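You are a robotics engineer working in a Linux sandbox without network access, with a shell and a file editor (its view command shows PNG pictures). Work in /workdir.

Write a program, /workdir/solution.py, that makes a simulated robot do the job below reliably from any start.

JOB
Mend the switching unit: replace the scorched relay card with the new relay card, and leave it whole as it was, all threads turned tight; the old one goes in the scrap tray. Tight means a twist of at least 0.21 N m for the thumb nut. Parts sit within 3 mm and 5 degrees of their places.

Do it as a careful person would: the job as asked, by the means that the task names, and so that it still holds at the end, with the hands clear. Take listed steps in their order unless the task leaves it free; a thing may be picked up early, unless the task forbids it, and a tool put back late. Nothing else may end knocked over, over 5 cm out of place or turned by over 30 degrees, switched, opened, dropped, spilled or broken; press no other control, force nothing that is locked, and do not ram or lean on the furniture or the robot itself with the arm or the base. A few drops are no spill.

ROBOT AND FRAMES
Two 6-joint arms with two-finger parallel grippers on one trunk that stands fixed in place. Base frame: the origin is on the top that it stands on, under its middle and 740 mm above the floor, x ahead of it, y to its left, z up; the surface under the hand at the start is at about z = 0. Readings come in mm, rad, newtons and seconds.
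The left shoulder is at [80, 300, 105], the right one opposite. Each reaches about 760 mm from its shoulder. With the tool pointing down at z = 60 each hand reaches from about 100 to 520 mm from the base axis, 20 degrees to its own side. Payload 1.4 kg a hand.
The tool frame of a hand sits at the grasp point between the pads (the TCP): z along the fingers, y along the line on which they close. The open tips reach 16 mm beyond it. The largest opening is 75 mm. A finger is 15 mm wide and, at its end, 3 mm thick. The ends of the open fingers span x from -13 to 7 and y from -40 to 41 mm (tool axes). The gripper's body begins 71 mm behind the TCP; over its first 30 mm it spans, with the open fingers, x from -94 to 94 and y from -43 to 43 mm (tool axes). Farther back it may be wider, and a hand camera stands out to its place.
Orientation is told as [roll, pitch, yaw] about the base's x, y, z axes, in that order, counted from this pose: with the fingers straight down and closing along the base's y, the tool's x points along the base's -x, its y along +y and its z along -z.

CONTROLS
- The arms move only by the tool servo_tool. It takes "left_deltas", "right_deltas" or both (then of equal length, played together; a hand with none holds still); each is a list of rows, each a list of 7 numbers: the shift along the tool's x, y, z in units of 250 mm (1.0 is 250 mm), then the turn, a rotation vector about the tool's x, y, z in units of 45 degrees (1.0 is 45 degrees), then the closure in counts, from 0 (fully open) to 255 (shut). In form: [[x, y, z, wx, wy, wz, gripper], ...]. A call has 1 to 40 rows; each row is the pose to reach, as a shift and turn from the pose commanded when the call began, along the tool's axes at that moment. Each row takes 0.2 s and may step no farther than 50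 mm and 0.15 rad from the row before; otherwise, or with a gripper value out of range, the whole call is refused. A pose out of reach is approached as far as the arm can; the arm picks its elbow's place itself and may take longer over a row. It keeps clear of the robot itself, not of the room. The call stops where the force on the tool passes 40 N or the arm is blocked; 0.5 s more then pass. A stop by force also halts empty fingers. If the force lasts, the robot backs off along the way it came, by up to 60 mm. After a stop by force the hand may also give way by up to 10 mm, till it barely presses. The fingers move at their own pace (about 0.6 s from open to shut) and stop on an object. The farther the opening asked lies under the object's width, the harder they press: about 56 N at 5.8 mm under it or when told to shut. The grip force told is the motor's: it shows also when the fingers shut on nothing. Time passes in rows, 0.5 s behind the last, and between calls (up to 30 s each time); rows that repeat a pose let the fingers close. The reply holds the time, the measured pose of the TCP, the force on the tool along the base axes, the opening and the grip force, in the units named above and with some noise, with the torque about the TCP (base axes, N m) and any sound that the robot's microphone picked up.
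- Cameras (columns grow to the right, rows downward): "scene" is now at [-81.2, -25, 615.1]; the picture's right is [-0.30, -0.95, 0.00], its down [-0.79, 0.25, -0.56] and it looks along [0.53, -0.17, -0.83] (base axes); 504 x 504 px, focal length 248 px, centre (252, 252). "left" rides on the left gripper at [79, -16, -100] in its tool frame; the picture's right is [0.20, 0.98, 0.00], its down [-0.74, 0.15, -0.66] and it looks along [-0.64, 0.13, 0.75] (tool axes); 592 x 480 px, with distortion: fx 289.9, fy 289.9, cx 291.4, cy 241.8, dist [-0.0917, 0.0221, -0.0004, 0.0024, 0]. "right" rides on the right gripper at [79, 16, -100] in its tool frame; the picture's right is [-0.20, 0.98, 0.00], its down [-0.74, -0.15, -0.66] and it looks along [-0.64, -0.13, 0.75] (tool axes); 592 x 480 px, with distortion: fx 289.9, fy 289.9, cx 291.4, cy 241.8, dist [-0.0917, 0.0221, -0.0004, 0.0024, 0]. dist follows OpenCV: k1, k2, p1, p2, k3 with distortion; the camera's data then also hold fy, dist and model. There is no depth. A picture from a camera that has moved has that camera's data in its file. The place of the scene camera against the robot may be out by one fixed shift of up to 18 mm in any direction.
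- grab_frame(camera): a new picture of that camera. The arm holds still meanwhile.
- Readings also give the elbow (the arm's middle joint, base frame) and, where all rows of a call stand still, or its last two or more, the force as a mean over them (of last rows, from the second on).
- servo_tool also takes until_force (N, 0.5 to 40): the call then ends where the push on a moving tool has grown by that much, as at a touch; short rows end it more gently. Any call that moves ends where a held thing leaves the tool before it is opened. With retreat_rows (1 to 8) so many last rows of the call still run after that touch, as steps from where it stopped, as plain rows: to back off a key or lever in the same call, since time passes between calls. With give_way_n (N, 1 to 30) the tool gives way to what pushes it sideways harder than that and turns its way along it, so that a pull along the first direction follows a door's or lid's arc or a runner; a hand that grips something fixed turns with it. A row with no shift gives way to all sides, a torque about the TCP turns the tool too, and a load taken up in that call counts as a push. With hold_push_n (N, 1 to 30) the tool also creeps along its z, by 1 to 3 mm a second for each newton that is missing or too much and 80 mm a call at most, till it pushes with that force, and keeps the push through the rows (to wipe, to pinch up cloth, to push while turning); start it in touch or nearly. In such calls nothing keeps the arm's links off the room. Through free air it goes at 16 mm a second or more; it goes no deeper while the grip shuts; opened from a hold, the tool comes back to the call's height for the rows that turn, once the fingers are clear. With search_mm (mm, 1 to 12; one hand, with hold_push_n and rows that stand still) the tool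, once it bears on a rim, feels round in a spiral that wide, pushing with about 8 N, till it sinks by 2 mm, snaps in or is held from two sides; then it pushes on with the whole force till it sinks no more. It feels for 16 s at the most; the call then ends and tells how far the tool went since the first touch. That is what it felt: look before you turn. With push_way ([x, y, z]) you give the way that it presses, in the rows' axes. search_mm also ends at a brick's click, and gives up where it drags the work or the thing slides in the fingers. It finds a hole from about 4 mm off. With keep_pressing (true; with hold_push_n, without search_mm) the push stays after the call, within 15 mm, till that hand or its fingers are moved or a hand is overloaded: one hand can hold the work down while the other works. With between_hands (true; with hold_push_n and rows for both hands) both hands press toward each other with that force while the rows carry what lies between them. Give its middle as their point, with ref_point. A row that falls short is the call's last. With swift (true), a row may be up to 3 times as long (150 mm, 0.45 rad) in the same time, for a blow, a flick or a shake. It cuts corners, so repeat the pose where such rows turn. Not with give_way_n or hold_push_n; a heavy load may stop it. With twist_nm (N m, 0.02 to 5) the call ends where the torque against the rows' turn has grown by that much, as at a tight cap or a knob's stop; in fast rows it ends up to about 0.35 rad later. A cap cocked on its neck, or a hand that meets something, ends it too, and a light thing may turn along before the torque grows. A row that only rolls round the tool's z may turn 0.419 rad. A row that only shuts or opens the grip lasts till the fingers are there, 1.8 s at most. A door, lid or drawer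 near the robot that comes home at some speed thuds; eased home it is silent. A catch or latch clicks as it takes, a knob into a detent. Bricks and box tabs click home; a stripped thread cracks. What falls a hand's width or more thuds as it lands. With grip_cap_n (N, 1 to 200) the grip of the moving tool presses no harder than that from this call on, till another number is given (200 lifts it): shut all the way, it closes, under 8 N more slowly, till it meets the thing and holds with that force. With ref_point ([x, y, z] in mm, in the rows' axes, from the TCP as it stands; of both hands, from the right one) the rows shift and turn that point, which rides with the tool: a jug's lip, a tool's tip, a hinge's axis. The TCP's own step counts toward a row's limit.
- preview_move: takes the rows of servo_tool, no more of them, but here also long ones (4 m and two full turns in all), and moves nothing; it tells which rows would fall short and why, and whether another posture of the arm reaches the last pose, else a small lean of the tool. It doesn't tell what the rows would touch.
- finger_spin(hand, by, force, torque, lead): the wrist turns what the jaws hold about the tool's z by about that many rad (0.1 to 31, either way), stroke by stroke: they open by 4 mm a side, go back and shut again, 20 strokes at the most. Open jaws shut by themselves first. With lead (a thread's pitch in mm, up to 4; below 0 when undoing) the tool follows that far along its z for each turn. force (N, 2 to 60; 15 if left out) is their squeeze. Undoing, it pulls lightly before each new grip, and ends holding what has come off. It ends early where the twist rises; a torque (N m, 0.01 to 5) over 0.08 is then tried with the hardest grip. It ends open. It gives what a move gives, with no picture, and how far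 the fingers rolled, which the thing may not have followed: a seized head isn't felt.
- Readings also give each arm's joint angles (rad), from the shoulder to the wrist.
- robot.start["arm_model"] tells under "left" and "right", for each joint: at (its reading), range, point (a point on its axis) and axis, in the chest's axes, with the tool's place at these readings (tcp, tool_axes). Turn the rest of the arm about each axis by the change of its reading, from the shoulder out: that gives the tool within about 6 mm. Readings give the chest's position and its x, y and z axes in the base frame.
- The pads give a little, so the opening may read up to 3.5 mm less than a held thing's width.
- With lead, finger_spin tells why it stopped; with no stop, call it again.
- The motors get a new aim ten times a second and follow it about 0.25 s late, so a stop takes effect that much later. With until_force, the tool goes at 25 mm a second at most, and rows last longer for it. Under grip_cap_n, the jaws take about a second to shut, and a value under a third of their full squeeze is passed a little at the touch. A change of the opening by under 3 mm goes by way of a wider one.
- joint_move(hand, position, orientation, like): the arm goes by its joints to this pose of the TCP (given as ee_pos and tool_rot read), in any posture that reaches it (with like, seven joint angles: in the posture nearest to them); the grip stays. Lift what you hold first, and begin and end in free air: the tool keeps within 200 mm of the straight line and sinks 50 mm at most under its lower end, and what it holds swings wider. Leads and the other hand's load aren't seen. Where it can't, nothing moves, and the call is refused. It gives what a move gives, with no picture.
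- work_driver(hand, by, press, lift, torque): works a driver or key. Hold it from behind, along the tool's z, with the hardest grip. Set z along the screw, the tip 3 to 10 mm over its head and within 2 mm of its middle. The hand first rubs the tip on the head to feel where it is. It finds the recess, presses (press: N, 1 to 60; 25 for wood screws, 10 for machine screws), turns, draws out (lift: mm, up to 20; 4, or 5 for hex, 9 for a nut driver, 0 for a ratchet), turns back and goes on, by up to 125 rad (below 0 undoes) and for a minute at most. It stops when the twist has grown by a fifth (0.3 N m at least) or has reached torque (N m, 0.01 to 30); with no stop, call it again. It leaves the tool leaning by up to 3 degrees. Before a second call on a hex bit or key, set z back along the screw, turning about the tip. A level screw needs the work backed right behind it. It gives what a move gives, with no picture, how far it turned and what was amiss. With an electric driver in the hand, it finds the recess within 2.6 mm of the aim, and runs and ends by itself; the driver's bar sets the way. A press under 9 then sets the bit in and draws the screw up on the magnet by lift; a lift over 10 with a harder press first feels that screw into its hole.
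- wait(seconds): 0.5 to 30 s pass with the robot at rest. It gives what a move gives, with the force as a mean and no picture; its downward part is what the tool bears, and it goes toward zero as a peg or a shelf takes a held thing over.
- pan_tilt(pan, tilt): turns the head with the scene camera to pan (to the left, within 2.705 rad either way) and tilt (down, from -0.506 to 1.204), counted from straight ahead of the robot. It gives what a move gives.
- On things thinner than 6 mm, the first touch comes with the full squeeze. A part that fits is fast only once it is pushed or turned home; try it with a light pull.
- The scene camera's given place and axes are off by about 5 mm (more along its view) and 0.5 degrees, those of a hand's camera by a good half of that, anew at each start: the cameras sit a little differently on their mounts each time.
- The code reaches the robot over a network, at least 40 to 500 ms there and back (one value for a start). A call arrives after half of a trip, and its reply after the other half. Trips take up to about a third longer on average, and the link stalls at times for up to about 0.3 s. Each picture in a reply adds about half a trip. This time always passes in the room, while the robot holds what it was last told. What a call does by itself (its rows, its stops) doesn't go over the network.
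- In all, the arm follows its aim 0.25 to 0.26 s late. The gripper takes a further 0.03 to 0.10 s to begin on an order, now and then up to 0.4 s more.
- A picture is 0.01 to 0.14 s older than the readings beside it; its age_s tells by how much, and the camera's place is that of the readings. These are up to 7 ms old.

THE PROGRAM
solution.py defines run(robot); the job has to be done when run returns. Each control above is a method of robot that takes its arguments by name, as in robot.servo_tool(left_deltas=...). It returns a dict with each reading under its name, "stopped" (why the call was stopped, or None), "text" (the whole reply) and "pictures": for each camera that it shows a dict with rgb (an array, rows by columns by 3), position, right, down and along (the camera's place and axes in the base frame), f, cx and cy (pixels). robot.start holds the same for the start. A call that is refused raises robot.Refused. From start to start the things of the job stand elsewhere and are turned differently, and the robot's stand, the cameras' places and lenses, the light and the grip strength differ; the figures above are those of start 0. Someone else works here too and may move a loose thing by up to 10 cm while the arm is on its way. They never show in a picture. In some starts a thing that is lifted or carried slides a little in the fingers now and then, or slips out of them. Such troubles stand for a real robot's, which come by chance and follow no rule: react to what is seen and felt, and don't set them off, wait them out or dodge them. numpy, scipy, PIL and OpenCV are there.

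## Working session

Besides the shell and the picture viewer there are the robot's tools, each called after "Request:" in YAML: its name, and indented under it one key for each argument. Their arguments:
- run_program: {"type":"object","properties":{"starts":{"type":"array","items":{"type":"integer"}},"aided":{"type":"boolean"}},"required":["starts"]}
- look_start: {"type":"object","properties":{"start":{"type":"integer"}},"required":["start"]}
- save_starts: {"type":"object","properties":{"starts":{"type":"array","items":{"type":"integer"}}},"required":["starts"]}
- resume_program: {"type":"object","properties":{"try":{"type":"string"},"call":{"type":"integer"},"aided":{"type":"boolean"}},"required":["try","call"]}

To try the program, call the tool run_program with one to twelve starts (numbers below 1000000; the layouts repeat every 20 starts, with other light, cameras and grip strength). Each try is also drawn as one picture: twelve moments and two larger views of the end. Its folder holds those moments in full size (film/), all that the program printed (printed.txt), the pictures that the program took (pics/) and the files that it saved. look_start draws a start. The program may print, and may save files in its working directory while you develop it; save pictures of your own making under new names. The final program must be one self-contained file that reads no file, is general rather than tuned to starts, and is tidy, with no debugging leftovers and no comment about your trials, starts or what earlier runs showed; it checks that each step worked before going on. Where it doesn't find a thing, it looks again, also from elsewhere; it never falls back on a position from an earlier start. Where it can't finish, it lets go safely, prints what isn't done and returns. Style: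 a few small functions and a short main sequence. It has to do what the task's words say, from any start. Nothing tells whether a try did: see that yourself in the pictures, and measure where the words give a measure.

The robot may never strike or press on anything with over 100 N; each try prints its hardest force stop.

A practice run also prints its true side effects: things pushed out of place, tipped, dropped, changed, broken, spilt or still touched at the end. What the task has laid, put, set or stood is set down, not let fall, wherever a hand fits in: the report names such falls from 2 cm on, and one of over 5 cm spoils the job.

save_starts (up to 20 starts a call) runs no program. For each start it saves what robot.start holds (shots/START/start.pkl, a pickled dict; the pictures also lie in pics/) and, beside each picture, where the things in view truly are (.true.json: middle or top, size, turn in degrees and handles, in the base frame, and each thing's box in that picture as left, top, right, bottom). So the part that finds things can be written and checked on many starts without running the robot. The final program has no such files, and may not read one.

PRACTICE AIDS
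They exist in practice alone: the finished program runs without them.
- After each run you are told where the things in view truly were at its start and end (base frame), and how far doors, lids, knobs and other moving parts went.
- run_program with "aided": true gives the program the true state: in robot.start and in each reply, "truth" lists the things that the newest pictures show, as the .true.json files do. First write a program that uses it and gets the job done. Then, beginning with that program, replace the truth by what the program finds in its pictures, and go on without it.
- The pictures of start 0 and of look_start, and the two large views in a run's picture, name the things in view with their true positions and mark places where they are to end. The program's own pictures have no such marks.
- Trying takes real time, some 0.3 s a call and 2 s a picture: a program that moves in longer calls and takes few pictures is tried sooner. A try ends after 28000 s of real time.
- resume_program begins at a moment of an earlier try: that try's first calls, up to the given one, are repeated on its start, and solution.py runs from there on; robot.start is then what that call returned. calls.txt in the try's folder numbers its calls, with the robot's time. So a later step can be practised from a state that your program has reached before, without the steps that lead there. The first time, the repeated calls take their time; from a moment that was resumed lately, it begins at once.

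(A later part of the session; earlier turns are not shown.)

```bash
cd /workdir/dev; cat p4_arm.py p5_hand.py
```

```text
# ---------------------------------------------------------------- arms

JOINTS = [0, 1, 3, 4, 5, 6]
DOWN = pose(pitch=180)


class Trouble(Exception):
    """A step that could not be done."""


class Arm:
    """An arm's kinematics, with a model, learnt from sightings, of how its true pose departs from its readings."""
    SPREAD = np.r_[[11, 11, 3, 1.5, 1.5, 1], np.tile([1.5, 1.5, 1.5, 0.5, 0.5, 0.5], 6), [1, 1, 1, 2, 2, 4]]
    NOISE = np.array([0.8, 0.8, 0.6, 0.3, 0.3, 0.2])

    def __init__(self, model, chest):
        self.at, self.point, self.axis, limits = (np.array(model[key], float)[JOINTS] for key in ("at", "point", "axis", "range"))
        self.low, self.high = limits[:, 0] + 0.04, limits[:, 1] - 0.04
        self.chest, self.tool = pose(*chest), pose(*model["tcp"])
        self.tool[:3, :3] = Rotation.from_matrix(np.transpose(model["tool_axes"])).as_matrix()
        self.foot = carry(self.chest, self.point[0])[:2]
        self.normal, self.evidence = np.eye(len(self.SPREAD)), np.zeros(len(self.SPREAD))
        self.errors = np.zeros(len(self.SPREAD))
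        self.last_seen, self.residue = np.zeros(6), np.zeros(6)

    def chain(self, q):
        """The pose that is read at these joint angles, and its slopes by each link's errors and by the joints."""
        T, frames = self.chest, []
        for point, axis, angle in zip(self.point, self.axis, q - self.at):
            turn = twist(np.r_[point, np.degrees(angle) * axis])
            frames.append((T[:3, :3], carry(T, point)))
            turn[:3, 3] -= turn[:3, :3] @ point
            T = T @ turn
        T = T @ self.tool
        links = np.zeros((7, 6, 6))
        for link, (R, origin) in zip(links, frames + [(T[:3, :3], T[:3, 3])]):
            x, y, z = np.radians(T[:3, 3] - origin)
            link[:3, :3] = link[3:, 3:] = R
            link[:3, 3:] = np.array([[0, z, -y], [-z, 0, x], [y, -x, 0]]) @ R
        return T, np.hstack([*links, np.einsum("jab,jb->aj", links[:6, :, 3:], self.axis)])

    def read_pose(self, q):
        return self.chain(q)[0]

    def departure(self, q, slopes):
        """The step from the read pose to the true one. Near the last sighting, what the model left over counts too."""
        return slopes @ self.errors + self.residue * np.exp(-np.sum((q - self.last_seen) ** 2) / 0.5)

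    def true_pose(self, q, read=None):
        T, slopes = self.chain(q)
        return moved(T if read is None else read, self.departure(q, slopes))

    def doubt(self, q):
        """Covariance of the true pose."""
        slopes = self.chain(q)[1] * self.SPREAD
        return slopes @ np.linalg.solve(self.normal, slopes.T) + np.diag(self.NOISE ** 2)

    def learn(self, q, read, seen, information):
        rows = self.chain(q)[1] * self.SPREAD
        weighted = rows.T @ inv(inv(information / 9 + 1e-6 * np.eye(6)) + np.diag(self.NOISE ** 2))
        self.normal += weighted @ rows
        self.evidence += weighted @ gap(read, seen)
        scaled = np.linalg.solve(self.normal, self.evidence)
        self.errors, self.last_seen, self.residue = scaled * self.SPREAD, q, gap(read, seen) - rows @ scaled

    def bearing(self, T):
        return np.degrees(np.arctan2(*(T[:2, 3] - self.foot)[::-1]))

    def solve(self, target, q=None):
        """Joint angles for a true pose, leaning the tool if need be, and by how much they miss (mm and degrees)."""
        weights = np.array([1, 1, 1, 0.3, 0.3, 0.6])
        if q is None:
            bearing = self.bearing(target)
            q = np.radians([bearing * self.axis[0, 2], 17, 86, 75, 90, wrapped(yaw_of(target) - bearing) * self.axis[5, 2]])
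        q = q.clip(self.low, self.high)
        for _ in range(40):
            T, slopes = self.chain(q)
            miss = gap(moved(T, self.departure(q, slopes)), target)
            J, free = slopes[:, -6:] * weights[:, None], np.ones(6, bool)
            for _ in range(3):
                step = np.radians(np.linalg.solve((J * free).T @ (J * free) + 1e-3 * np.eye(6), (J * free).T @ (miss * weights)))
                free &= ~((q <= self.low) & (step < 0) | (q >= self.high) & (step > 0))
            if np.abs(step).max() < 1e-4:
                break
            q = np.clip(q + step * min(1, 0.3 / np.abs(step).max()), self.low, self.high)
        return q, norm(miss)


class Hand:
    """One arm with its gripper and camera. Targets are true poses of the TCP."""
    ROW_UNITS = np.array([250, 250, 250, 45, 45, 45])
    TRAVEL_LEVEL = STUD_TOP + 19

    def __init__(self, robot, side):
        self.robot, self.side, self.sign = robot, side, 1 if side == "left" else -1
        self.arm = Arm(robot.start["arm_model"][side], robot.start["chest position"])
        self.reply, self.width, self.resting = robot.start, 75, False
        self.load, self.hold = None, None
        view = View(robot.start["pictures"][side])
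        self.mount = inv(Fit(view, self.fingers(), inv(view.told) @ self.read, [3, 2, 3, 0.3, 0.3, 0.3]).pose)

    def reading(self, name):
        return np.array(self.reply[f"{self.side}_{name}"])

    def fingers(self):
        return Shape(finger_pieces(self.reading("opening"), self.sign))

    @property
    def q(self):
        return self.reading("joint angles")[JOINTS]

    @property
    def read(self):
        return pose(*self.reading("ee_pos"), *np.degrees(self.reading("tool_rot"))[::-1]) @ DOWN

    @property
    def pose(self):
        return self.arm.true_pose(self.q, self.read)

    def line(self, q0, q1, pace):
        """Read poses along a straight way between two postures, bent round the arm's own foot."""
        A, B = self.arm.true_pose(q0), self.arm.true_pose(q1)
        way = gap(A, B)
        nearest = min(230, norm(A[:2, 3] - self.arm.foot), norm(B[:2, 3] - self.arm.foot))
        count = int(max(norm(way[:3]) / pace, norm(way[3:]) / 6, np.abs(q1 - q0)[[0, 5]].sum() / 0.12)) + 1
        for share in np.arange(1, count + 1) / count:
            q = q0 + share * (q1 - q0)
            T = self.arm.true_pose(q)
            T[:3, 3] = A[:3, 3] + share * way[:3]
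            outward = T[:2, 3] - self.arm.foot
            T[:2, 3] = self.arm.foot + outward * max(1, nearest / norm(outward))
            yield self.arm.read_pose(self.arm.solve(T, q)[0])

    def play(self, path, widths=None, **options):
        """Follows read poses, as steps from the present one. Returns why the arm stopped early, if it did."""
        start, rows = self.read, []
        for A, B, width in zip([start] + path, path, widths or [self.width] * len(path)):
            way = gap(A, B)
            count = int(max(norm(way[:3]) / 48, norm(way[3:]) / 8.2) / (3 if options.get("swift") else 1)) + 1
            rows += [(moved(A, way * (k + 1) / count), width) for k in range(count)]
        self.resting, self.width = False, rows[-1][1]
        for first in range(0, len(rows), 40):
            batch = rows[first:first + 40]
            deltas = [[*untwist(inv(start) @ T) / self.ROW_UNITS, round(255 * (1 - width / 75))] for T, width in batch]
            self.reply = self.robot.servo_tool(**{f"{self.side}_deltas": deltas}, **options)
            self.follow_load()
            if self.reply["stopped"]:
                break
            start = batch[-1][0]
        return self.reply["stopped"]

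    def follow_load(self):
        if self.load:
            self.load.pose = self.pose @ self.hold
            if self.reading("opening") < 4:
                name, self.load = self.load.name, None
                raise Trouble(f"the {name} slipped out of the fingers")

    def move(self, *targets, pace=30, **options):
        postures = [self.q] + [self.arm.solve(T)[0] for T in targets]
        return self.play([T for q0, q1 in zip(postures, postures[1:]) for T in self.line(q0, q1, pace)], **options)

    def pass_through(self, *targets, pace=30):
        if self.move(*targets, pace=pace):
            raise Trouble(f"the {self.side} hand was {self.reply['stopped']}")

    def go(self, target, within=0.7, pace=15):
        """Moves through free air, and makes up for what the soft arm falls short by."""
        for _ in range(3):
            self.pass_through(target, pace=pace)
            if norm(gap(self.pose, target)) < within:
                break

    def aloft(self, T):
        """The pose over T at which the fingers and their load pass over everything on the bench."""
        points = np.vstack([[0, 0, TIP]] + ([carry(self.hold, self.load.shape.corners)] if self.load else []))
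        return raised(T, self.TRAVEL_LEVEL - carry(T, points)[:, 2].min())

    def travel(self, target):
        """Goes up, then across to the pose aloft of the target."""
        self.pass_through(max(self.pose, self.aloft(self.pose), key=lambda T: T[2, 3]), self.aloft(target))

    def jaws(self, width, **options):
        self.play([self.read], [min(width, 75)], **options)

    def rest(self, sides):
        """Takes the arm out of the other's way and out of the scene camera's sight, but keeps it over the bench."""
        if not self.resting:
            room = np.clip(self.arm.foot[1] + 170 * self.sign, sides[0] + 170, sides[1] - 170) - self.arm.foot[1]
            place = pose(*self.arm.foot, 170, np.degrees(np.arcsin(room / 230))) @ pose(230) @ DOWN
            self.pass_through(self.aloft(self.pose), place)
            self.resting = True
```

```bash
cd /workdir/dev; cat p6_job.py; cat harness.py; cat lib2.py
```

```text
# ---------------------------------------------------------------- the things of the job

class Thing:
    """Something on the bench. period is the turn after which it looks the same."""

    def __init__(self, name, pieces, period=360, clear=False):
        self.name, self.shape, self.period, self.pose = name, Shape(pieces, clear=clear), period, None

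    def alike(self, T):
        return [T @ pose(yaw=yaw) for yaw in range(0, 360, self.period)]


class Part(Thing):
    """A part of the unit. seat is its pose in the unit, entry the height over it at which it is free,
    and each grip gives the place of the fingertips, the tool's yaw and the part's width there."""

    def __init__(self, name, pieces, seat, entry, grips, period=360, clear=False):
        super().__init__(name, pieces, period, clear)
        self.seat, self.entry, self.grips, self.spot = seat, entry, grips, None
        self.round = period < 90

    def offset(self, goal):
        """The part's step from the goal, or from the pose like it that lies nearest."""
        step = min((gap(T, self.pose) for T in self.alike(goal)), key=norm)
        return step * [1, 1, 1, 1, 1, not self.round]


class Job:
    def __init__(self, robot):
        self.robot, self.hands = robot, [Hand(robot, "left"), Hand(robot, "right")]
        self.sides = Chart(View(robot.start["pictures"]["scene"])).sides()
        self.unit = Thing("switching unit", unit_pieces())
        self.tray = Thing("scrap tray", tray_pieces(), 180)
        self.leaflet = Thing("leaflet", leaflet_pieces(265))
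        ends = (("left", 1), ("right", -1))
        grips = [((0, 0, 4.2), yaw, 28.5) for yaw in range(0, 360, 30)]
        self.nuts = [Part(f"{side} thumb nut", nut_pieces(), pose(0, end * STUD_Y, 72), 16, grips, 30) for side, end in ends]
        grips = [((0, 45 * end, 1.5), -90 * end, 56) for _, end in ends]
        self.guard = Part("guard", guard_pieces(), pose(z=64), 24, grips, 180, clear=True)
        grips = [((0, 0, 13), yaw, 23.5) for yaw in (-90, 90)]
        self.plugs = [Part(f"{side} link plug", plug_pieces(), pose(0, end * 52, 37), 10, grips, 180) for side, end in ends]
        grips = [((2, 0, 10), yaw, 28) for yaw in (-90, 90)] + [((2, 0, 15), yaw, 53) for yaw in (0, 180)]
        self.old_card = Part("scorched relay card", card_pieces(scorched=True), pose(z=30), 9, grips)
        self.new_card = Part("new relay card", card_pieces(), pose(z=30), 9, grips)
        self.fitted = [self.old_card, *self.plugs, self.guard, *self.nuts]
        self.things = [self.unit, self.tray, self.leaflet, self.new_card, *self.fitted]

    def home(self, part):
        return self.unit.pose @ part.seat

    def scene(self, *but):
        return [(thing.shape, thing.pose) for thing in self.things if thing.pose is not None and thing not in but]

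    def rest(self, but=None):
        for hand in self.hands:
            if hand is not but:
                hand.rest(self.sides)


# ---------------------------------------------------------------- seeing

def fit_thing(job, view, thing, guess, spread, searches=3):
    """Fits a thing from a guess in the base frame; the other things and the fingers may hide parts of it."""
    into = inv(view.place)
    others = [(shape, into @ T) for shape, T in job.scene(thing)] + view.foreground
    return Fit(view, thing.shape, into @ guess, spread, others, searches)


def sight(job, view, thing, spread, guesses=None, least=0.55):
    """Takes the thing's pose from the view, if it shows there."""
    fits = [fit_thing(job, view, thing, guess, spread) for guess in guesses or [thing.pose]]
    best = max(fits, key=lambda fit: fit.quality * (fit.count > 20))
    if best.quality < least or best.count <= 20:
        return False
    thing.pose = view.place @ best.pose
    return True


def look(job, hand):
    """Takes a picture with the hand's camera, and from it the hand's true pose and the pose of its load."""
    view = View(job.robot.grab_frame(camera=hand.side)["pictures"][hand.side])
    view.place, view.foreground = hand.pose @ hand.mount, [(hand.fingers(), inv(hand.mount))]
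    if hand.load:
        spread = axes_change(hand.pose @ pose(z=10), hand.load.pose) * [2.5, 0.7, 2.5, 1, 4, 1]
        view.shows_load = sight(job, view, hand.load, spread)
        hand.hold = inv(hand.pose) @ hand.load.pose
    change = axes_change(pose(*hand.pose[:3, 3]), job.unit.pose)
    fit = fit_thing(job, view, job.unit, job.unit.pose, 1.3 * change @ np.linalg.cholesky(hand.arm.doubt(hand.q)))
    view.shows_unit = fit.quality > 0.6 and fit.count > 100
    if view.shows_unit:
        hand.arm.learn(hand.q, hand.read, job.unit.pose @ inv(hand.mount @ fit.pose), change.T @ fit.information @ change)
        view.place = hand.pose @ hand.mount
        hand.follow_load()
    return view


def survey(job):
    """A chart of the bench from the scene camera, with the arms out of the way."""
    job.rest()
    view = View(job.robot.grab_frame(camera="scene")["pictures"]["scene"])
    if job.unit.pose is not None:
        fit = fit_thing(job, view, job.unit, job.unit.pose, [4, 4, 4, 0.2, 0.2, 0.2])
        if fit.quality > 0.6:
            view.place = job.unit.pose @ inv(fit.pose)
    return Chart(view)


def spot_on_chart(job, chart, thing, shape=None, yaws=range(-90, 90, 10)):
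    """Finds a thing that stands on the bench."""
    shape, place = shape or thing.shape, (350, 0)
    allowed = ~chart.hidden(job.scene(thing))
    for _ in range(2):
        likeness, guess = chart.candidates(shape, thing.shape, [pose(*place, 0, yaw) for yaw in yaws], allowed)[0]
        place = guess[:2, 3]
    if likeness < 0.5:
        return False
    thing.pose = guess
    sight(job, chart.view, thing, [5, 5, 0.01, 0.01, 0.01, 4], least=0.3)
    return True


def find_things(job):
    job.robot.pan_tilt(pan=0, tilt=1.0)
    chart = survey(job)
    closed = unit_pieces() + placed(card_pieces(scorched=True), job.old_card.seat)
    closed = [piece for piece in closed if np.ptp(piece[0], axis=0).max() > 25]
    closed += [(carry(job.guard.seat, job.guard.shape.corners), (125, 130, 130), 0)]
    closed += [piece for nut in job.nuts for piece in placed(nut_pieces()[:1], nut.seat)]
    if not spot_on_chart(job, chart, job.unit, Shape(closed)):
        raise Trouble("the switching unit is not to be seen")
    for part in job.fitted:
        part.pose = job.home(part)
    spot_on_chart(job, chart, job.leaflet, Shape(leaflet_pieces(15)), range(-44, 45, 2))
    for thing in (job.tray, job.new_card):
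        if not spot_on_chart(job, chart, thing):
            raise Trouble(f"the {thing.name} is not to be seen")


def get_bearings(job, hand):
    """Shows the unit to a hand's camera from several sides, so that the arm's errors become known."""
    job.rest(but=hand)
    sightings = 0
    for x, y, yaw in ((0, 40, 0), (-20, 90, 80), (0, 70, -70), (-30, 20, -30), (0, 100, 30), (20, 60, 0)):
        place = job.unit.pose @ pose(x, y * hand.sign)
        hand.travel(pose(*place[:3, 3], hand.arm.bearing(place) + (yaw + 20) * hand.sign) @ DOWN)
        hand.jaws(75)
        sightings += look(job, hand).shows_unit
        if sightings == 3:
            return
    raise Trouble(f"the {hand.side} hand's camera does not find the unit")


# ---------------------------------------------------------------- planning

def awkwardness(job, hand, part, T, width, lift):
    """What speaks against a pose of the tool: it is hard to reach, or the gripper comes near other things."""
    q, miss = hand.arm.solve(T)
    cost = 10 * miss + 10 * hand.arm.solve(raised(T, lift))[1] + max(0, abs(q[5]) - 1.6) * 10
    cost += max(0, 220 - norm(T[:2, 3] - hand.arm.foot)) / 10
    fingers = np.vstack([corners for corners, _, _ in finger_pieces(width + 14, hand.sign)])
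    points = carry(T, np.vstack([fingers, (fingers[4:] + fingers[:-4]) / 2, box((-94, 0, 105), (-62, 0, 62), (-71,))]))
    points = points[np.abs(carry(inv(T), points)[:, 1]) > width / 2]
    cost += max(0, job.sides[0] + 35 - points[:, 1].min(), points[:, 1].max() + 35 - job.sides[1]) * 2
    return cost + sum(4 * max(0, 4 - shape.clearance(carry(inv(P), points))) for shape, P in job.scene(part, job.tray))


def best_grip(job, part, goal, hands):
    """The hand and grip that take the part from where it is to the goal most easily: (cost, hand, grip, width, goal)."""
    options = []
    for hand in hands:
        for lean in (0,) if part.round else (0, -14, 14, -26, 26):
            for tips, yaw, width in part.grips:
                grip = raised(pose(*tips, yaw, lean), abs(lean) / 10) @ DOWN @ pose(z=-TIP)
                cost = abs(lean) / 4 + awkwardness(job, hand, part, part.pose @ grip, width, hand.TRAVEL_LEVEL - part.pose[2, 3])
                if cost < min([option[0] for option in options], default=np.inf):
                    options += [(cost + awkwardness(job, hand, part, end @ grip, width, hand.TRAVEL_LEVEL - end[2, 3]),
                                 hand, grip, width, end) for end in goal]
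    return min(options, key=lambda option: option[0])


def free_spots(job, chart, part):
    """Poses on the bare bench at which the part could be laid aside, best first."""
    taken = job.scene(part) + [(other.shape, other.spot) for other in job.fitted if other.spot is not None and other is not part]
    room = ndimage.distance_transform_edt(chart.bare() & ~chart.hidden(taken)) * chart.CELL
    size = part.shape.corners.max(0)
    footprint = box(np.linspace(-size[0], size[0], 3), np.linspace(-size[1], size[1], 9), (0,))
    places, home, spots = chart.GRID[30:150:4, 80:-80:4].reshape(-1, 3), job.home(part), []
    for turn in (0,) if part.round else (0, -30, 30, -60, 60, 90):
        cells = chart.cells(places[:, None] + carry(pose(yaw=yaw_of(home) + turn), footprint)).clip(0)
        margin = room[cells[..., 0], cells[..., 1]].min(1)
        cost = norm(places - carry(home, (-110, 0, 0))) + abs(turn) + 5 * np.maximum(0, 30 - margin)
        spots += [(cost[k], pose(*places[k], yaw_of(home) + turn)) for k in np.flatnonzero(margin > 18)]
    return [T for _, T in sorted(spots, key=lambda spot: spot[0])]


def choose_spot(job, chart, part, hands):
    tried = []
    for spot in free_spots(job, chart, part):
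        if len(tried) < 12 and all(norm(gap(spot, T)) > 40 for _, T in tried):
            tried.append((best_grip(job, part, part.alike(spot), hands)[0] + len(tried), spot))
            if tried[-1][0] < 8:
                break
    if not tried:
        raise Trouble(f"there is no room on the bench for the {part.name}")
    part.spot = min(tried, key=lambda entry: entry[0])[1]


# ---------------------------------------------------------------- handling

def pick(job, part, goals, hands):
    """Grips the part so that it can be brought to one of the goals. Returns the hand and that goal."""
    _, hand, grip, width, goal = best_grip(job, part, goals, hands)
    job.rest(but=hand)
    hand.width = 75
    hand.travel(part.pose @ grip)
    hand.go(raised(part.pose @ grip, 50), within=4)
    loose = part.pose[2, 3] < 25
    guesses = [part.pose @ pose(yaw=yaw) for yaw in ((0, 180) if loose and part.period == 360 else (0,))]
    if not sight(job, look(job, hand), part, [6, 6, 4, 5, 5, 6] if loose else [1.5, 1.5, 1, 1, 1, 1], guesses):
        raise Trouble(f"the {part.name} is not where it was")
    cost, hand, grip, width, goal = best_grip(job, part, goals, [hand])
    hand.width = min(75, width + 18)
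    over = raised(part.pose @ grip, part.shape.corners[:, 2].max() - grip[2, 3] + TIP + 7)
    if norm(gap(hand.pose, over)[3:]) > 30:
        hand.travel(over)
    hand.go(over, within=1.5)
    if not sight(job, look(job, hand), part, [2, 2, 2, 2, 2, 2] if loose else [1, 1, 0.5, 0.5, 0.5, 1]):
        raise Trouble(f"the {part.name} is not where it was")
    hand.go(part.pose @ grip, pace=8)
    take_hold(hand, part, width)
    return hand, goal


def take_hold(hand, part, width):
    hand.jaws(0)
    if abs(hand.reading("opening") - width) > 4:
        raise Trouble(f"the fingers did not get hold of the {part.name}")
    hand.load, hand.hold = part, inv(hand.pose) @ part.pose


def draw_out(hand):
    """Lifts the load slowly till it is free of its seat."""
    start = hand.pose
    hand.go(raised(start, hand.load.entry + 8), within=4, pace=5)
    if hand.pose[2, 3] < start[2, 3] + hand.load.entry:
        raise Trouble(f"the {hand.load.name} does not come free")


def let_go(hand, extra=16):
    hand.load = None
    hand.jaws(hand.reading("opening") + extra)


def set_down(job, hand, goal):
    """Stands the load on the bench or in the tray, and sees that it stays there."""
    part = hand.load
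    hand.travel(goal @ inv(hand.hold))
    hand.go(raised(goal, 35) @ inv(hand.hold), within=5)
    look(job, hand)
    hand.go(raised(goal, 7) @ inv(hand.hold), within=1.5, pace=10)
    for _ in range(3):
        before = part.pose[2, 3]
        hand.move(raised(goal, -10) @ inv(hand.hold), pace=2.5, until_force=6)
        if part.pose[2, 3] < goal[2, 3] + 1.5 or part.pose[2, 3] > before - 1:
            break
    let_go(hand)
    hand.go(raised(hand.pose, 35), within=5)
    if not sight(job, look(job, hand), part, [2, 2, 2, 2, 2, 2]):
        raise Trouble(f"the {part.name} did not stay where it was put")


def lay_aside(job, part):
    choose_spot(job, survey(job), part, job.hands)
    hand, goal = pick(job, part, part.alike(part.spot), job.hands)
    draw_out(hand)
    set_down(job, hand, goal)


def scrap(job, card):
    if not spot_on_chart(job, survey(job), job.tray):
        raise Trouble("the scrap tray is not to be seen")
    hand, goal = pick(job, card, job.tray.alike(raised(job.tray.pose, 4)), job.hands)
    draw_out(hand)
    within = inv(job.tray.pose) @ goal
    hand.travel(goal @ inv(hand.hold))
    hand.jaws(0)
    if not sight(job, look(job, hand), job.tray, [8, 8, 2, 1, 1, 4], least=0.4):
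        raise Trouble("the scrap tray is not where it was")
    set_down(job, hand, job.tray.pose @ within)


def line_up(job, hand, goal):
    """Brings the load to just over its seat, by what the camera shows of both."""
    part = hand.load
    hand.travel(goal @ inv(hand.hold))
    for height in (12, 0, 0, 0):
        hand.go(raised(goal, part.entry + height) @ inv(hand.hold), within=3 if height else 0.6)
        view = look(job, hand)
        if not (view.shows_unit and view.shows_load):
            raise Trouble(f"the {part.name} and its seat cannot both be seen")
        if not height and norm(part.offset(goal)[[0, 1, 5]]) < 0.7:
            break


def press_home(job, hand, goal, depth):
    part = hand.load
    hand.move(raised(goal, -depth) @ inv(hand.hold), pace=3)
    look(job, hand)
    if part.offset(goal)[2] > 2:
        raise Trouble(f"the {part.name} does not go into its seat")
    hand.play([raised(hand.read, depth - 1)])


def put_in(job, part):
    hand, goal = pick(job, part, part.alike(job.home(part)), job.hands)
    line_up(job, hand, goal)
    press_home(job, hand, goal, 12 if part in job.plugs else 5)
    let_go(hand)
    hand.go(raised(hand.pose, 30), within=5)
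    if not sight(job, look(job, hand), part, [1.5, 1.5, 1.5, 2, 2, 2]) or norm(part.offset(goal)) > 3:
        raise Trouble(f"the {part.name} does not sit in its place")


# ---------------------------------------------------------------- thumb nuts

PITCH, STROKE = 1.25, 210


def nut_hand(job, nut):
    return min(job.hands, key=lambda hand: norm(job.home(nut)[:2, 3] - hand.arm.foot))


def on_nut(job, hand, nut, rise, turn):
    """The tool's pose on a nut that stands so far over its seat, turned so far from the middle of the wrist's range."""
    home = job.home(nut)
    return pose(*home[:2, 3], home[2, 3] + rise + 4.2 + TIP, hand.arm.bearing(home) + turn) @ DOWN


def swing(job, hand, nut, rises, turns, step=21):
    """Read poses for a turn about the nut's axis."""
    count = int(np.ceil(abs(turns[1] - turns[0]) / step)) + 1
    return [hand.arm.read_pose(hand.arm.solve(on_nut(job, hand, nut, rise, turn))[0])
            for rise, turn in zip(np.linspace(*rises, count), np.linspace(*turns, count))]


def unscrew(job, nut):
    hand, end = nut_hand(job, nut), STROKE / 2
    chart = survey(job)
    if job.guard.spot is None:
        choose_spot(job, chart, job.guard, job.hands)
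    choose_spot(job, chart, nut, [hand])
    hand.width = 48
    hand.travel(on_nut(job, hand, nut, 0, end))
    for turn in (end, -end):
        hand.go(on_nut(job, hand, nut, 20, turn), within=3)
        if not sight(job, look(job, hand), nut, [1, 1, 3, 1, 1, 0.01]):
            raise Trouble(f"the {nut.name} is not on its stud")
    rise, lead = max(0, nut.offset(job.home(nut))[2]), PITCH * STROKE / 360
    for _ in range(18):
        hand.go(on_nut(job, hand, nut, rise, -end), within=1.5)
        pull = 7 if rise > 6.5 else lead
        path = swing(job, hand, nut, (rise, rise + pull), (-end, end))
        hand.play([hand.read] + path[1:], [0] * len(path), swift=True)
        if abs(hand.reading("opening") - 28.5) > 4:
            raise Trouble(f"the fingers did not get hold of the {nut.name}")
        rise = min(rise + lead, 8)
        if hand.pose[2, 3] > on_nut(job, hand, nut, rise + 3.5, end)[2, 3]:
            break
        path = swing(job, hand, nut, (rise - pull + lead,) * 2, (end, -end))
        hand.play([raised(hand.read, lead - pull)] * 2 + path[1:], [0] + [48] * len(path), swift=True)
    else:
        raise Trouble(f"the {nut.name} does not come off")
    hand.load, hand.hold = nut, inv(pose(z=4.2 + TIP) @ DOWN)
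    hand.go(on_nut(job, hand, nut, 24, end), within=4, pace=5)
    set_down(job, hand, pose(*nut.spot[:3, 3], hand.arm.bearing(nut.spot)))


def screw_on(job, nut):
    hand, end = nut_hand(job, nut), STROKE / 2
    pick(job, nut, nut.alike(job.home(nut)), [hand])
    goal = pose(*job.home(nut)[:3, 3], yaw_of(on_nut(job, hand, nut, 0, end) @ hand.hold))
    line_up(job, hand, goal)
    press_home(job, hand, raised(goal, 7.5), 4)
    rise, lead = 7.5, PITCH * STROKE / 360
    hand.load = None
    for k in range(16):
        path = swing(job, hand, nut, (rise - 2 * (k < 2), rise - lead - 2 * (k < 2)), (end, -end), 21 if rise > 1.6 else 7)
        hand.jaws(0)
        if hand.play(path[1:], swift=rise > 1.6, twist_nm=0.3):
            break
        rise = max(rise - lead, 0)
        path = swing(job, hand, nut, (rise, rise), (-end, end))
        hand.play([hand.read] + path[1:], [48] * len(path), swift=True)
        hand.go(on_nut(job, hand, nut, rise, end), within=1.5)
        sight(job, look(job, hand), nut, [1, 1, 2, 2, 2, 0.01])
    let_go(hand)
    hand.go(raised(hand.pose, 22), within=5)
    sight(job, look(job, hand), nut, [1, 1, 2, 2, 2, 0.01])


# ---------------------------------------------------------------- the job

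def steps_of(job):
    return [(find_things,), *[(get_bearings, hand) for hand in job.hands],
            *[(unscrew, nut) for nut in job.nuts], *[(lay_aside, part) for part in (job.guard, *job.plugs)], (scrap, job.old_card),
            *[(put_in, part) for part in (job.new_card, *job.plugs, job.guard)], *[(screw_on, nut) for nut in job.nuts]]


def run(robot):
    job = Job(robot)
    for step, *what in steps_of(job):
        step(job, *what)


# ======== development harness
import pickle, time, glob, traceback, sys
np.set_printoptions(precision=1, suppress=True, linewidth=220, legacy='1.25')
class Dev: log = []; calls = 0; job = None; out = None; truth = []; states = {}; t0 = time.time(); fits = []
def note(*a): print(*a, file=Dev.out, flush=True)
def short(T): return np.r_[T[:3, 3], Rotation.from_matrix(T[:3, :3]).as_euler('xyz', degrees=True)]
class Spy:
    def __init__(s, robot): s.robot, s.start, s.Refused = robot, robot.start, robot.Refused
    def __getattr__(s, name):
        def call(**kw):
            r = getattr(s.robot, name)(**kw); Dev.calls += 1
            if r.get('truth'): Dev.truth = r['truth']
            stack = '<'.join(f.name for f in traceback.extract_stack()[-2:-6:-1] if f.name not in ('play', 'run', 'step', 'wrapped_step'))
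            if name == 'grab_frame':
                pic = r['pictures'][kw['camera']]; Dev.fits = []
                Dev.log.append(dict(tag=stack, side=kw['camera'], pic={**pic, 'rgb': cv2.imencode('.png', np.asarray(pic['rgb']))[1]}, state=state(Dev.job), truth=r.get('truth'), fits=Dev.fits))
                note(f'{Dev.calls} PIC {len(Dev.log) - 1} {kw["camera"]} {stack}')
            elif name == 'servo_tool':
                k = 'left' if 'left_deltas' in kw else 'right'; h = Dev.job.hands[k == 'right']; old = h.reply; h.reply = r
                note(Dev.calls, 't%.0f' % r['time'], k[0].upper(), stack, len(kw[k + '_deltas']), short(h.pose @ inv(DOWN)), 'F', r[k + '_wrist_force'], 'Mz', r[k + '_moment'][2], 'op', r[k + '_opening'], r.get('heard') or '', (r['stopped'] or '')[:150], *[l[:200] for l in r['text'].splitlines() if 'short' in l or 'reach' in l]); h.reply = old
            else: note(Dev.calls, name, r.get('heard') or '')
            return r
        return call
def state(job):
    import copy
    return copy.deepcopy(dict(calls=Dev.calls, things={t.name: {k: v for k, v in vars(t).items() if k in ('pose', 'spot')} for t in job.things},
        hands=[{**{k: v for k, v in vars(h).items() if k in ('mount', 'width', 'resting', 'hold')}, 'reply': {k: v for k, v in h.reply.items() if k not in ('pictures', 'truth')}} for h in job.hands],
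        loads=[h.load and h.load.name for h in job.hands], arms=[vars(h.arm) for h in job.hands]))
def restore(job, st):
    for t in job.things: vars(t).update(st['things'].get(t.name, {}))
    for h, a, b, l in zip(job.hands, st['hands'], st['arms'], st['loads']):
        vars(h).update(a); vars(h.arm).update(b); h.load = next((t for t in job.things if t.name == l), None)
_fit_thing = fit_thing
def fit_thing(job, view, thing, guess, spread, *a, **k):
    f = _fit_thing(job, view, thing, guess, spread, *a, **k); P = view.place @ f.pose
    if hasattr(f, 'debug'): Dev.fits.append(f.debug)
    if thing is job.unit:
        m = view.foreground[0][1] if view.foreground else np.eye(4)
        note('     unit q%.2f n%d' % (f.quality, f.count), 'innov', gap(view.place @ m, guess @ inv(f.pose) @ m))
    else:
        rel = short(inv(job.unit.pose) @ P); tr = ''
        if Dev.centre is not None:
            c = carry(inv(job.unit.pose) @ P, [0, 0, thing.shape.corners[:, 2].max() / 2])
            ts = [(np.array(t['centre']) - Dev.centre, t['yaw'] + 90, t['tilt']) for t in Dev.truth if 'centre' in t and t['name'].split()[-1] == thing.name.split()[-1]]
            if ts: t = min(ts, key=lambda t: norm(t[0] - c)); tr = f'err {c - t[0]} true yaw {t[1]} tilt {t[2]}'
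        note('     %s q%.2f n%d' % (thing.name, f.quality, f.count), rel, 'd', gap(guess, P), tr)
    return f
_steps_of, _run = steps_of, run
def steps_of(job):
    Dev.job = job; steps = _steps_of(job); first = 0
    if CFG.get('resume'):
        d = glob.glob('/workdir/runs/%03d_*' % CFG['resume'][0])[0]; first = CFG['resume'][1]
        st = pickle.load(open(d + '/states.pkl', 'rb'))[first]; restore(job, st); Dev.calls = st['calls']
    def wrap(i, f):
        def wrapped_step(job, *a):
            if i not in Dev.states:
                Dev.states[i] = state(job); pickle.dump(Dev.states, open('states.pkl', 'wb'))
            note(f'==== step {i} {f.__name__} {getattr(a[0], "name", "") if a else ""} call {Dev.calls} real {time.time() - Dev.t0:.0f} cpu {time.process_time():.0f}')
            try: return f(job, *a)
            except Trouble as t: note('!!!! TROUBLE', t); raise
        wrapped_step.__name__ = f.__name__
        return wrapped_step
    if 'extra' in globals(): steps = extra(job, steps)
    return [tuple(wrap(i, x) if callable(x) else x for x in s) for i, s in enumerate(steps)][first:CFG.get('stop')] + [tuple(wrap(CFG.get('stop') or len(steps), lambda job, *a: None) if callable(x) else x for x in steps[0])]
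def run(robot):
    Dev.out = open('dev.txt', 'w'); spy = Spy(robot)
    if CFG.get('resume'): spy.start = pickle.load(open(glob.glob('/workdir/runs/%03d_*' % CFG['resume'][0])[0] + '/start.pkl', 'rb'))
    pickle.dump(dict(spy.start), open('start.pkl', 'wb'))
    Dev.centre = next((np.r_[t['centre'][:2], 0] for t in spy.start.get('truth', []) if t['name'] == 'clear guard'), None)
    try: _run(spy)
    except Exception: note(traceback.format_exc()); print(traceback.format_exc()[-600:])
    finally:
        pickle.dump(Dev.log, open('log.pkl', 'wb')); print('calls', Dev.calls, 'pics', len(Dev.log), 'real %.0f cpu %.0f' % (time.time() - Dev.t0, time.process_time()), 'last step', max(Dev.states, default=None))
import os, pickle, glob, json, sys, time
os.environ['OMP_NUM_THREADS']=os.environ['OPENBLAS_NUM_THREADS']='1'
_d = os.path.dirname(os.path.abspath(__file__))
for _f in sorted(glob.glob(_d+'/p[0-9]*.py'), key=lambda f: f.replace('_', ' ')):
    exec(compile(open(_f).read(), _f, 'exec'))
np.set_printoptions(precision=2, suppress=True, linewidth=200, legacy='1.25')
_s=open(_d+'/lib.py').read()
exec(_s[_s.index('def readpose'):_s.index('def bundle')]); exec(_s[_s.index('def loadlog'):])
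def things(s):
    T={}
    for c in ('scene','left','right'):
        for t in json.load(open(f'/workdir/shots/{s}/pics/000_{c}.true.json'))['things']:
            if 'centre' in t: T[t['name']]=t
    return T
```

```bash
cd /workdir; ls runs runs/010_start4 runs/010_start4/pics | head -120; grep -n "step" runs/010_start4/dev.txt; sed -n '/step 4 /,/step 5 /p' runs/010_start4/dev.txt | cut -c1-220 | tail -32; cat dev/lib.py | sed -n '/def loadlog/,$p'
```

```text
runs:
002_start3
003_start2
004_start2
005_start2
006_start2
007_start2
008_start0
008_start4
008_start5
008_start7
009_start4
009_start7
010_start12
010_start2
010_start4
010_start7

runs/010_start4:
calls.txt
dev.txt
film
film.png
log.pkl
pics
printed.txt
solution.py
start.pkl
states.pkl

runs/010_start4/pics:
000_left.json
000_left.png
000_right.json
000_right.png
000_scene.json
000_scene.png
005_scene.json
005_scene.png
009_left.json
009_left.png
013_left.json
013_left.png
017_left.json
017_left.png
022_right.json
022_right.png
026_right.json
026_right.png
030_right.json
030_right.png
033_scene.json
033_scene.png
037_right.json
037_right.png
040_right.json
040_right.png
092_right.json
092_right.png
100_right.json
100_right.png
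103_scene.json
103_scene.png
107_right.json
107_right.png
110_right.json
110_right.png
161_right.json
161_right.png
169_right.json
169_right.png
171_scene.json
171_scene.png
174_right.json
174_right.png
177_right.json
177_right.png
187_right.json
187_right.png
192_right.json
192_right.png
194_scene.json
194_scene.png
197_right.json
197_right.png
200_right.json
200_right.png
209_right.json
209_right.png
215_right.json
215_right.png
217_scene.json
217_scene.png
220_left.json
220_left.png
224_left.json
224_left.png
235_left.json
235_left.png
243_left.json
243_left.png
245_scene.json
245_scene.png
248_right.json
248_right.png
250_right.json
250_right.png
258_right.json
258_right.png
261_right.json
261_right.png
266_right.json
266_right.png
1:==== step 0 find_things  call 0 real 1 cpu 1
10:==== step 1 get_bearings  call 4 real 24 cpu 11
23:==== step 2 get_bearings  call 13 real 34 cpu 12
37:==== step 3 unscrew left thumb nut call 23 real 43 cpu 12
102:==== step 4 unscrew right thumb nut call 78 real 99 cpu 15
171:==== step 5 lay_aside guard call 137 real 160 cpu 19
203:==== step 6 lay_aside left link plug call 159 real 175 cpu 21
235:==== step 7 lay_aside right link plug call 181 real 191 cpu 22
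272:==== step 8 scrap scorched relay card call 208 real 209 cpu 24
314:    step(job, *what)
316:  File "solution.py", line 1092, in wrapped_step
111 t239 R go 1 [ 245.3 -200.3   95.4   -0.1   -0.1  -77. ] F [-0.5, -0.6, 0.4] Mz 0.0 op 47.6  
112 t242 R unscrew 11 [ 246.7 -198.7   95.9    0.1   -0.4  132.7] F [4.2, 2.5, 2.8] Mz -0.1 op 28.3  
113 t246 R unscrew 12 [ 249.7 -199.3   95.8    0.5    0.   -75.9] F [2.1, -0.7, 1.6] Mz 0.08 op 48.1  
114 t246 R go 1 [ 246.2 -201.7   97.1    0.    -0.1  -77.3] F [-2.5, -1.1, -1.8] Mz 0.08 op 48.1  
115 t247 R go 1 [ 246.3 -200.1   96.6    0.1   -0.1  -76.9] F [-0.9, -2.1, 1.1] Mz 0.0 op 48.1  
116 t250 R unscrew 11 [ 245.7 -198.3   96.4   -0.1   -0.4  132.8] F [3.8, 4.5, 3.6] Mz -0.11 op 26.8  
117 t253 R unscrew 12 [ 247.2 -199.6   96.9    0.1   -0.3  -76.3] F [3.7, 0.4, 2.1] Mz 0.09 op 47.7  
118 t254 R go 1 [ 246.3 -200.2   96.5    0.1    0.2  -76.8] F [4.0, 2.3, 1.2] Mz -0.07 op 47.7  
119 t257 R unscrew 11 [ 245.7 -198.8   97.     0.3   -0.7  132.7] F [2.4, 2.0, 1.3] Mz -0.11 op 28.7  
120 t260 R unscrew 12 [ 246.9 -202.1   99.     0.4   -0.7  -76.2] F [1.1, 1.6, -0.6] Mz 0.02 op 47.6  
121 t261 R go 1 [ 246.  -200.9   98.3    0.    -0.1  -76.7] F [-0.5, -0.9, 0.1] Mz 0.01 op 47.6  
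122 t264 R unscrew 11 [ 245.5 -198.7   98.8    0.5   -0.4  132.2] F [4.3, 4.7, -2.5] Mz -0.11 op 28.3  
123 t267 R unscrew 12 [ 248.3 -200.2   98.6    0.9    0.1  -76. ] F [5.3, 1.3, 1.5] Mz 0.05 op 48.3  
124 t268 R go 1 [ 244.9 -200.5   98.5   -0.2    0.1  -77.1] F [-1.0, -0.8, 0.2] Mz 0.06 op 48.3  
125 t269 R go 1 [ 245.5 -200.4   98.    -0.2   -0.1  -76.8] F [-0.2, -0.1, -0.2] Mz -0.03 op 48.3  
126 t272 R unscrew 11 [ 246.7 -198.4  103.3   -0.2   -0.7  132.6] F [1.6, 2.8, 1.4] Mz -0.06 op 27.1  
127 t273 R go 3 [ 246.4 -201.3  114.4    0.5    0.2  133.3] F [-0.4, -0.4, -1.2] Mz 0.02 op 27.1  
128 t279 R travel 24 [ 282.2 -299.9  125.9   -0.3   -0.3    0.6] F [-0.2, 1.5, -0.6] Mz 0.03 op 27.1  
129 t280 R go 5 [ 282.3 -299.1   56.9    0.    -0.3    0.2] F [1.1, 0.1, 2.4] Mz -0.01 op 26.9  
130 PIC 15 right look<set_down<unscrew
     right thumb nut q0.94 n85 [  34.  -197.1   38.3    0.1    1.4   -0.1] d [-1.4  0.   0.4  0.   1.7 -0. ] err [ 1.2 -0.1  0.4] true yaw 20.0 tilt 0
     unit q0.85 n144 innov [-1.2  0.9 -0.6  0.   0.4  0.1]
131 t282 R go 4 [ 282.3 -299.3   28.1    0.2   -1.4   -0.3] F [0.5, 1.3, 4.2] Mz -0.01 op 26.9  
132 t283 R go 1 [ 282.2 -299.7   24.9   -0.    -1.5   -0. ] F [-0.4, -0.7, 4.9] Mz -0.01 op 26.9  
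133 t284 R move<set_down<unscrew 7 [ 281.  -300.4   22.9    0.    -1.2   -0. ] F [-2.9, 0.3, 0.3] Mz -0.03 op 26.9  TOUCH 3
134 t285 R move<set_down<unscrew 6 [ 282.4 -300.7   22.1    0.    -1.5   -0. ] F [0.6, -0.2, -0.2] Mz -0.03 op 26.9  TOUCH 4
135 t286 R jaws<let_go<set_down 1 [ 282.8 -300.9   22.1    0.    -1.6   -0.1] F [1.0, 0.4, 0.6] Mz -0.02 op 43.0  
136 t288 R go 3 [ 282.8 -300.1   56.7    0.1   -2.     0. ] F [-0.1, -0.5, -1.9] Mz 0.03 op 43.0  
137 PIC 16 right look<set_down<unscrew
     unit q0.88 n138 innov [ 0.7  0.  -0.2  0.1 -0.1 -0. ]
     right thumb nut q1.00 n98 [  35.  -197.3    1.5    0.1    1.4   -0.4] d [ 0.4  1.5 -2.   0.1  1.2 -0.1] err [0.1 0.7 0.6] true yaw 19.0 tilt 0
==== step 5 lay_aside guard call 137 real 160 cpu 19
def loadlog(run):
    L = pickle.load(open(glob.glob(f'/workdir/runs/{run:03d}_*/log.pkl')[0], 'rb'))
    for e in L: e['pic']['rgb'] = cv2.imdecode(e['pic']['rgb'], 1)
    return L
```

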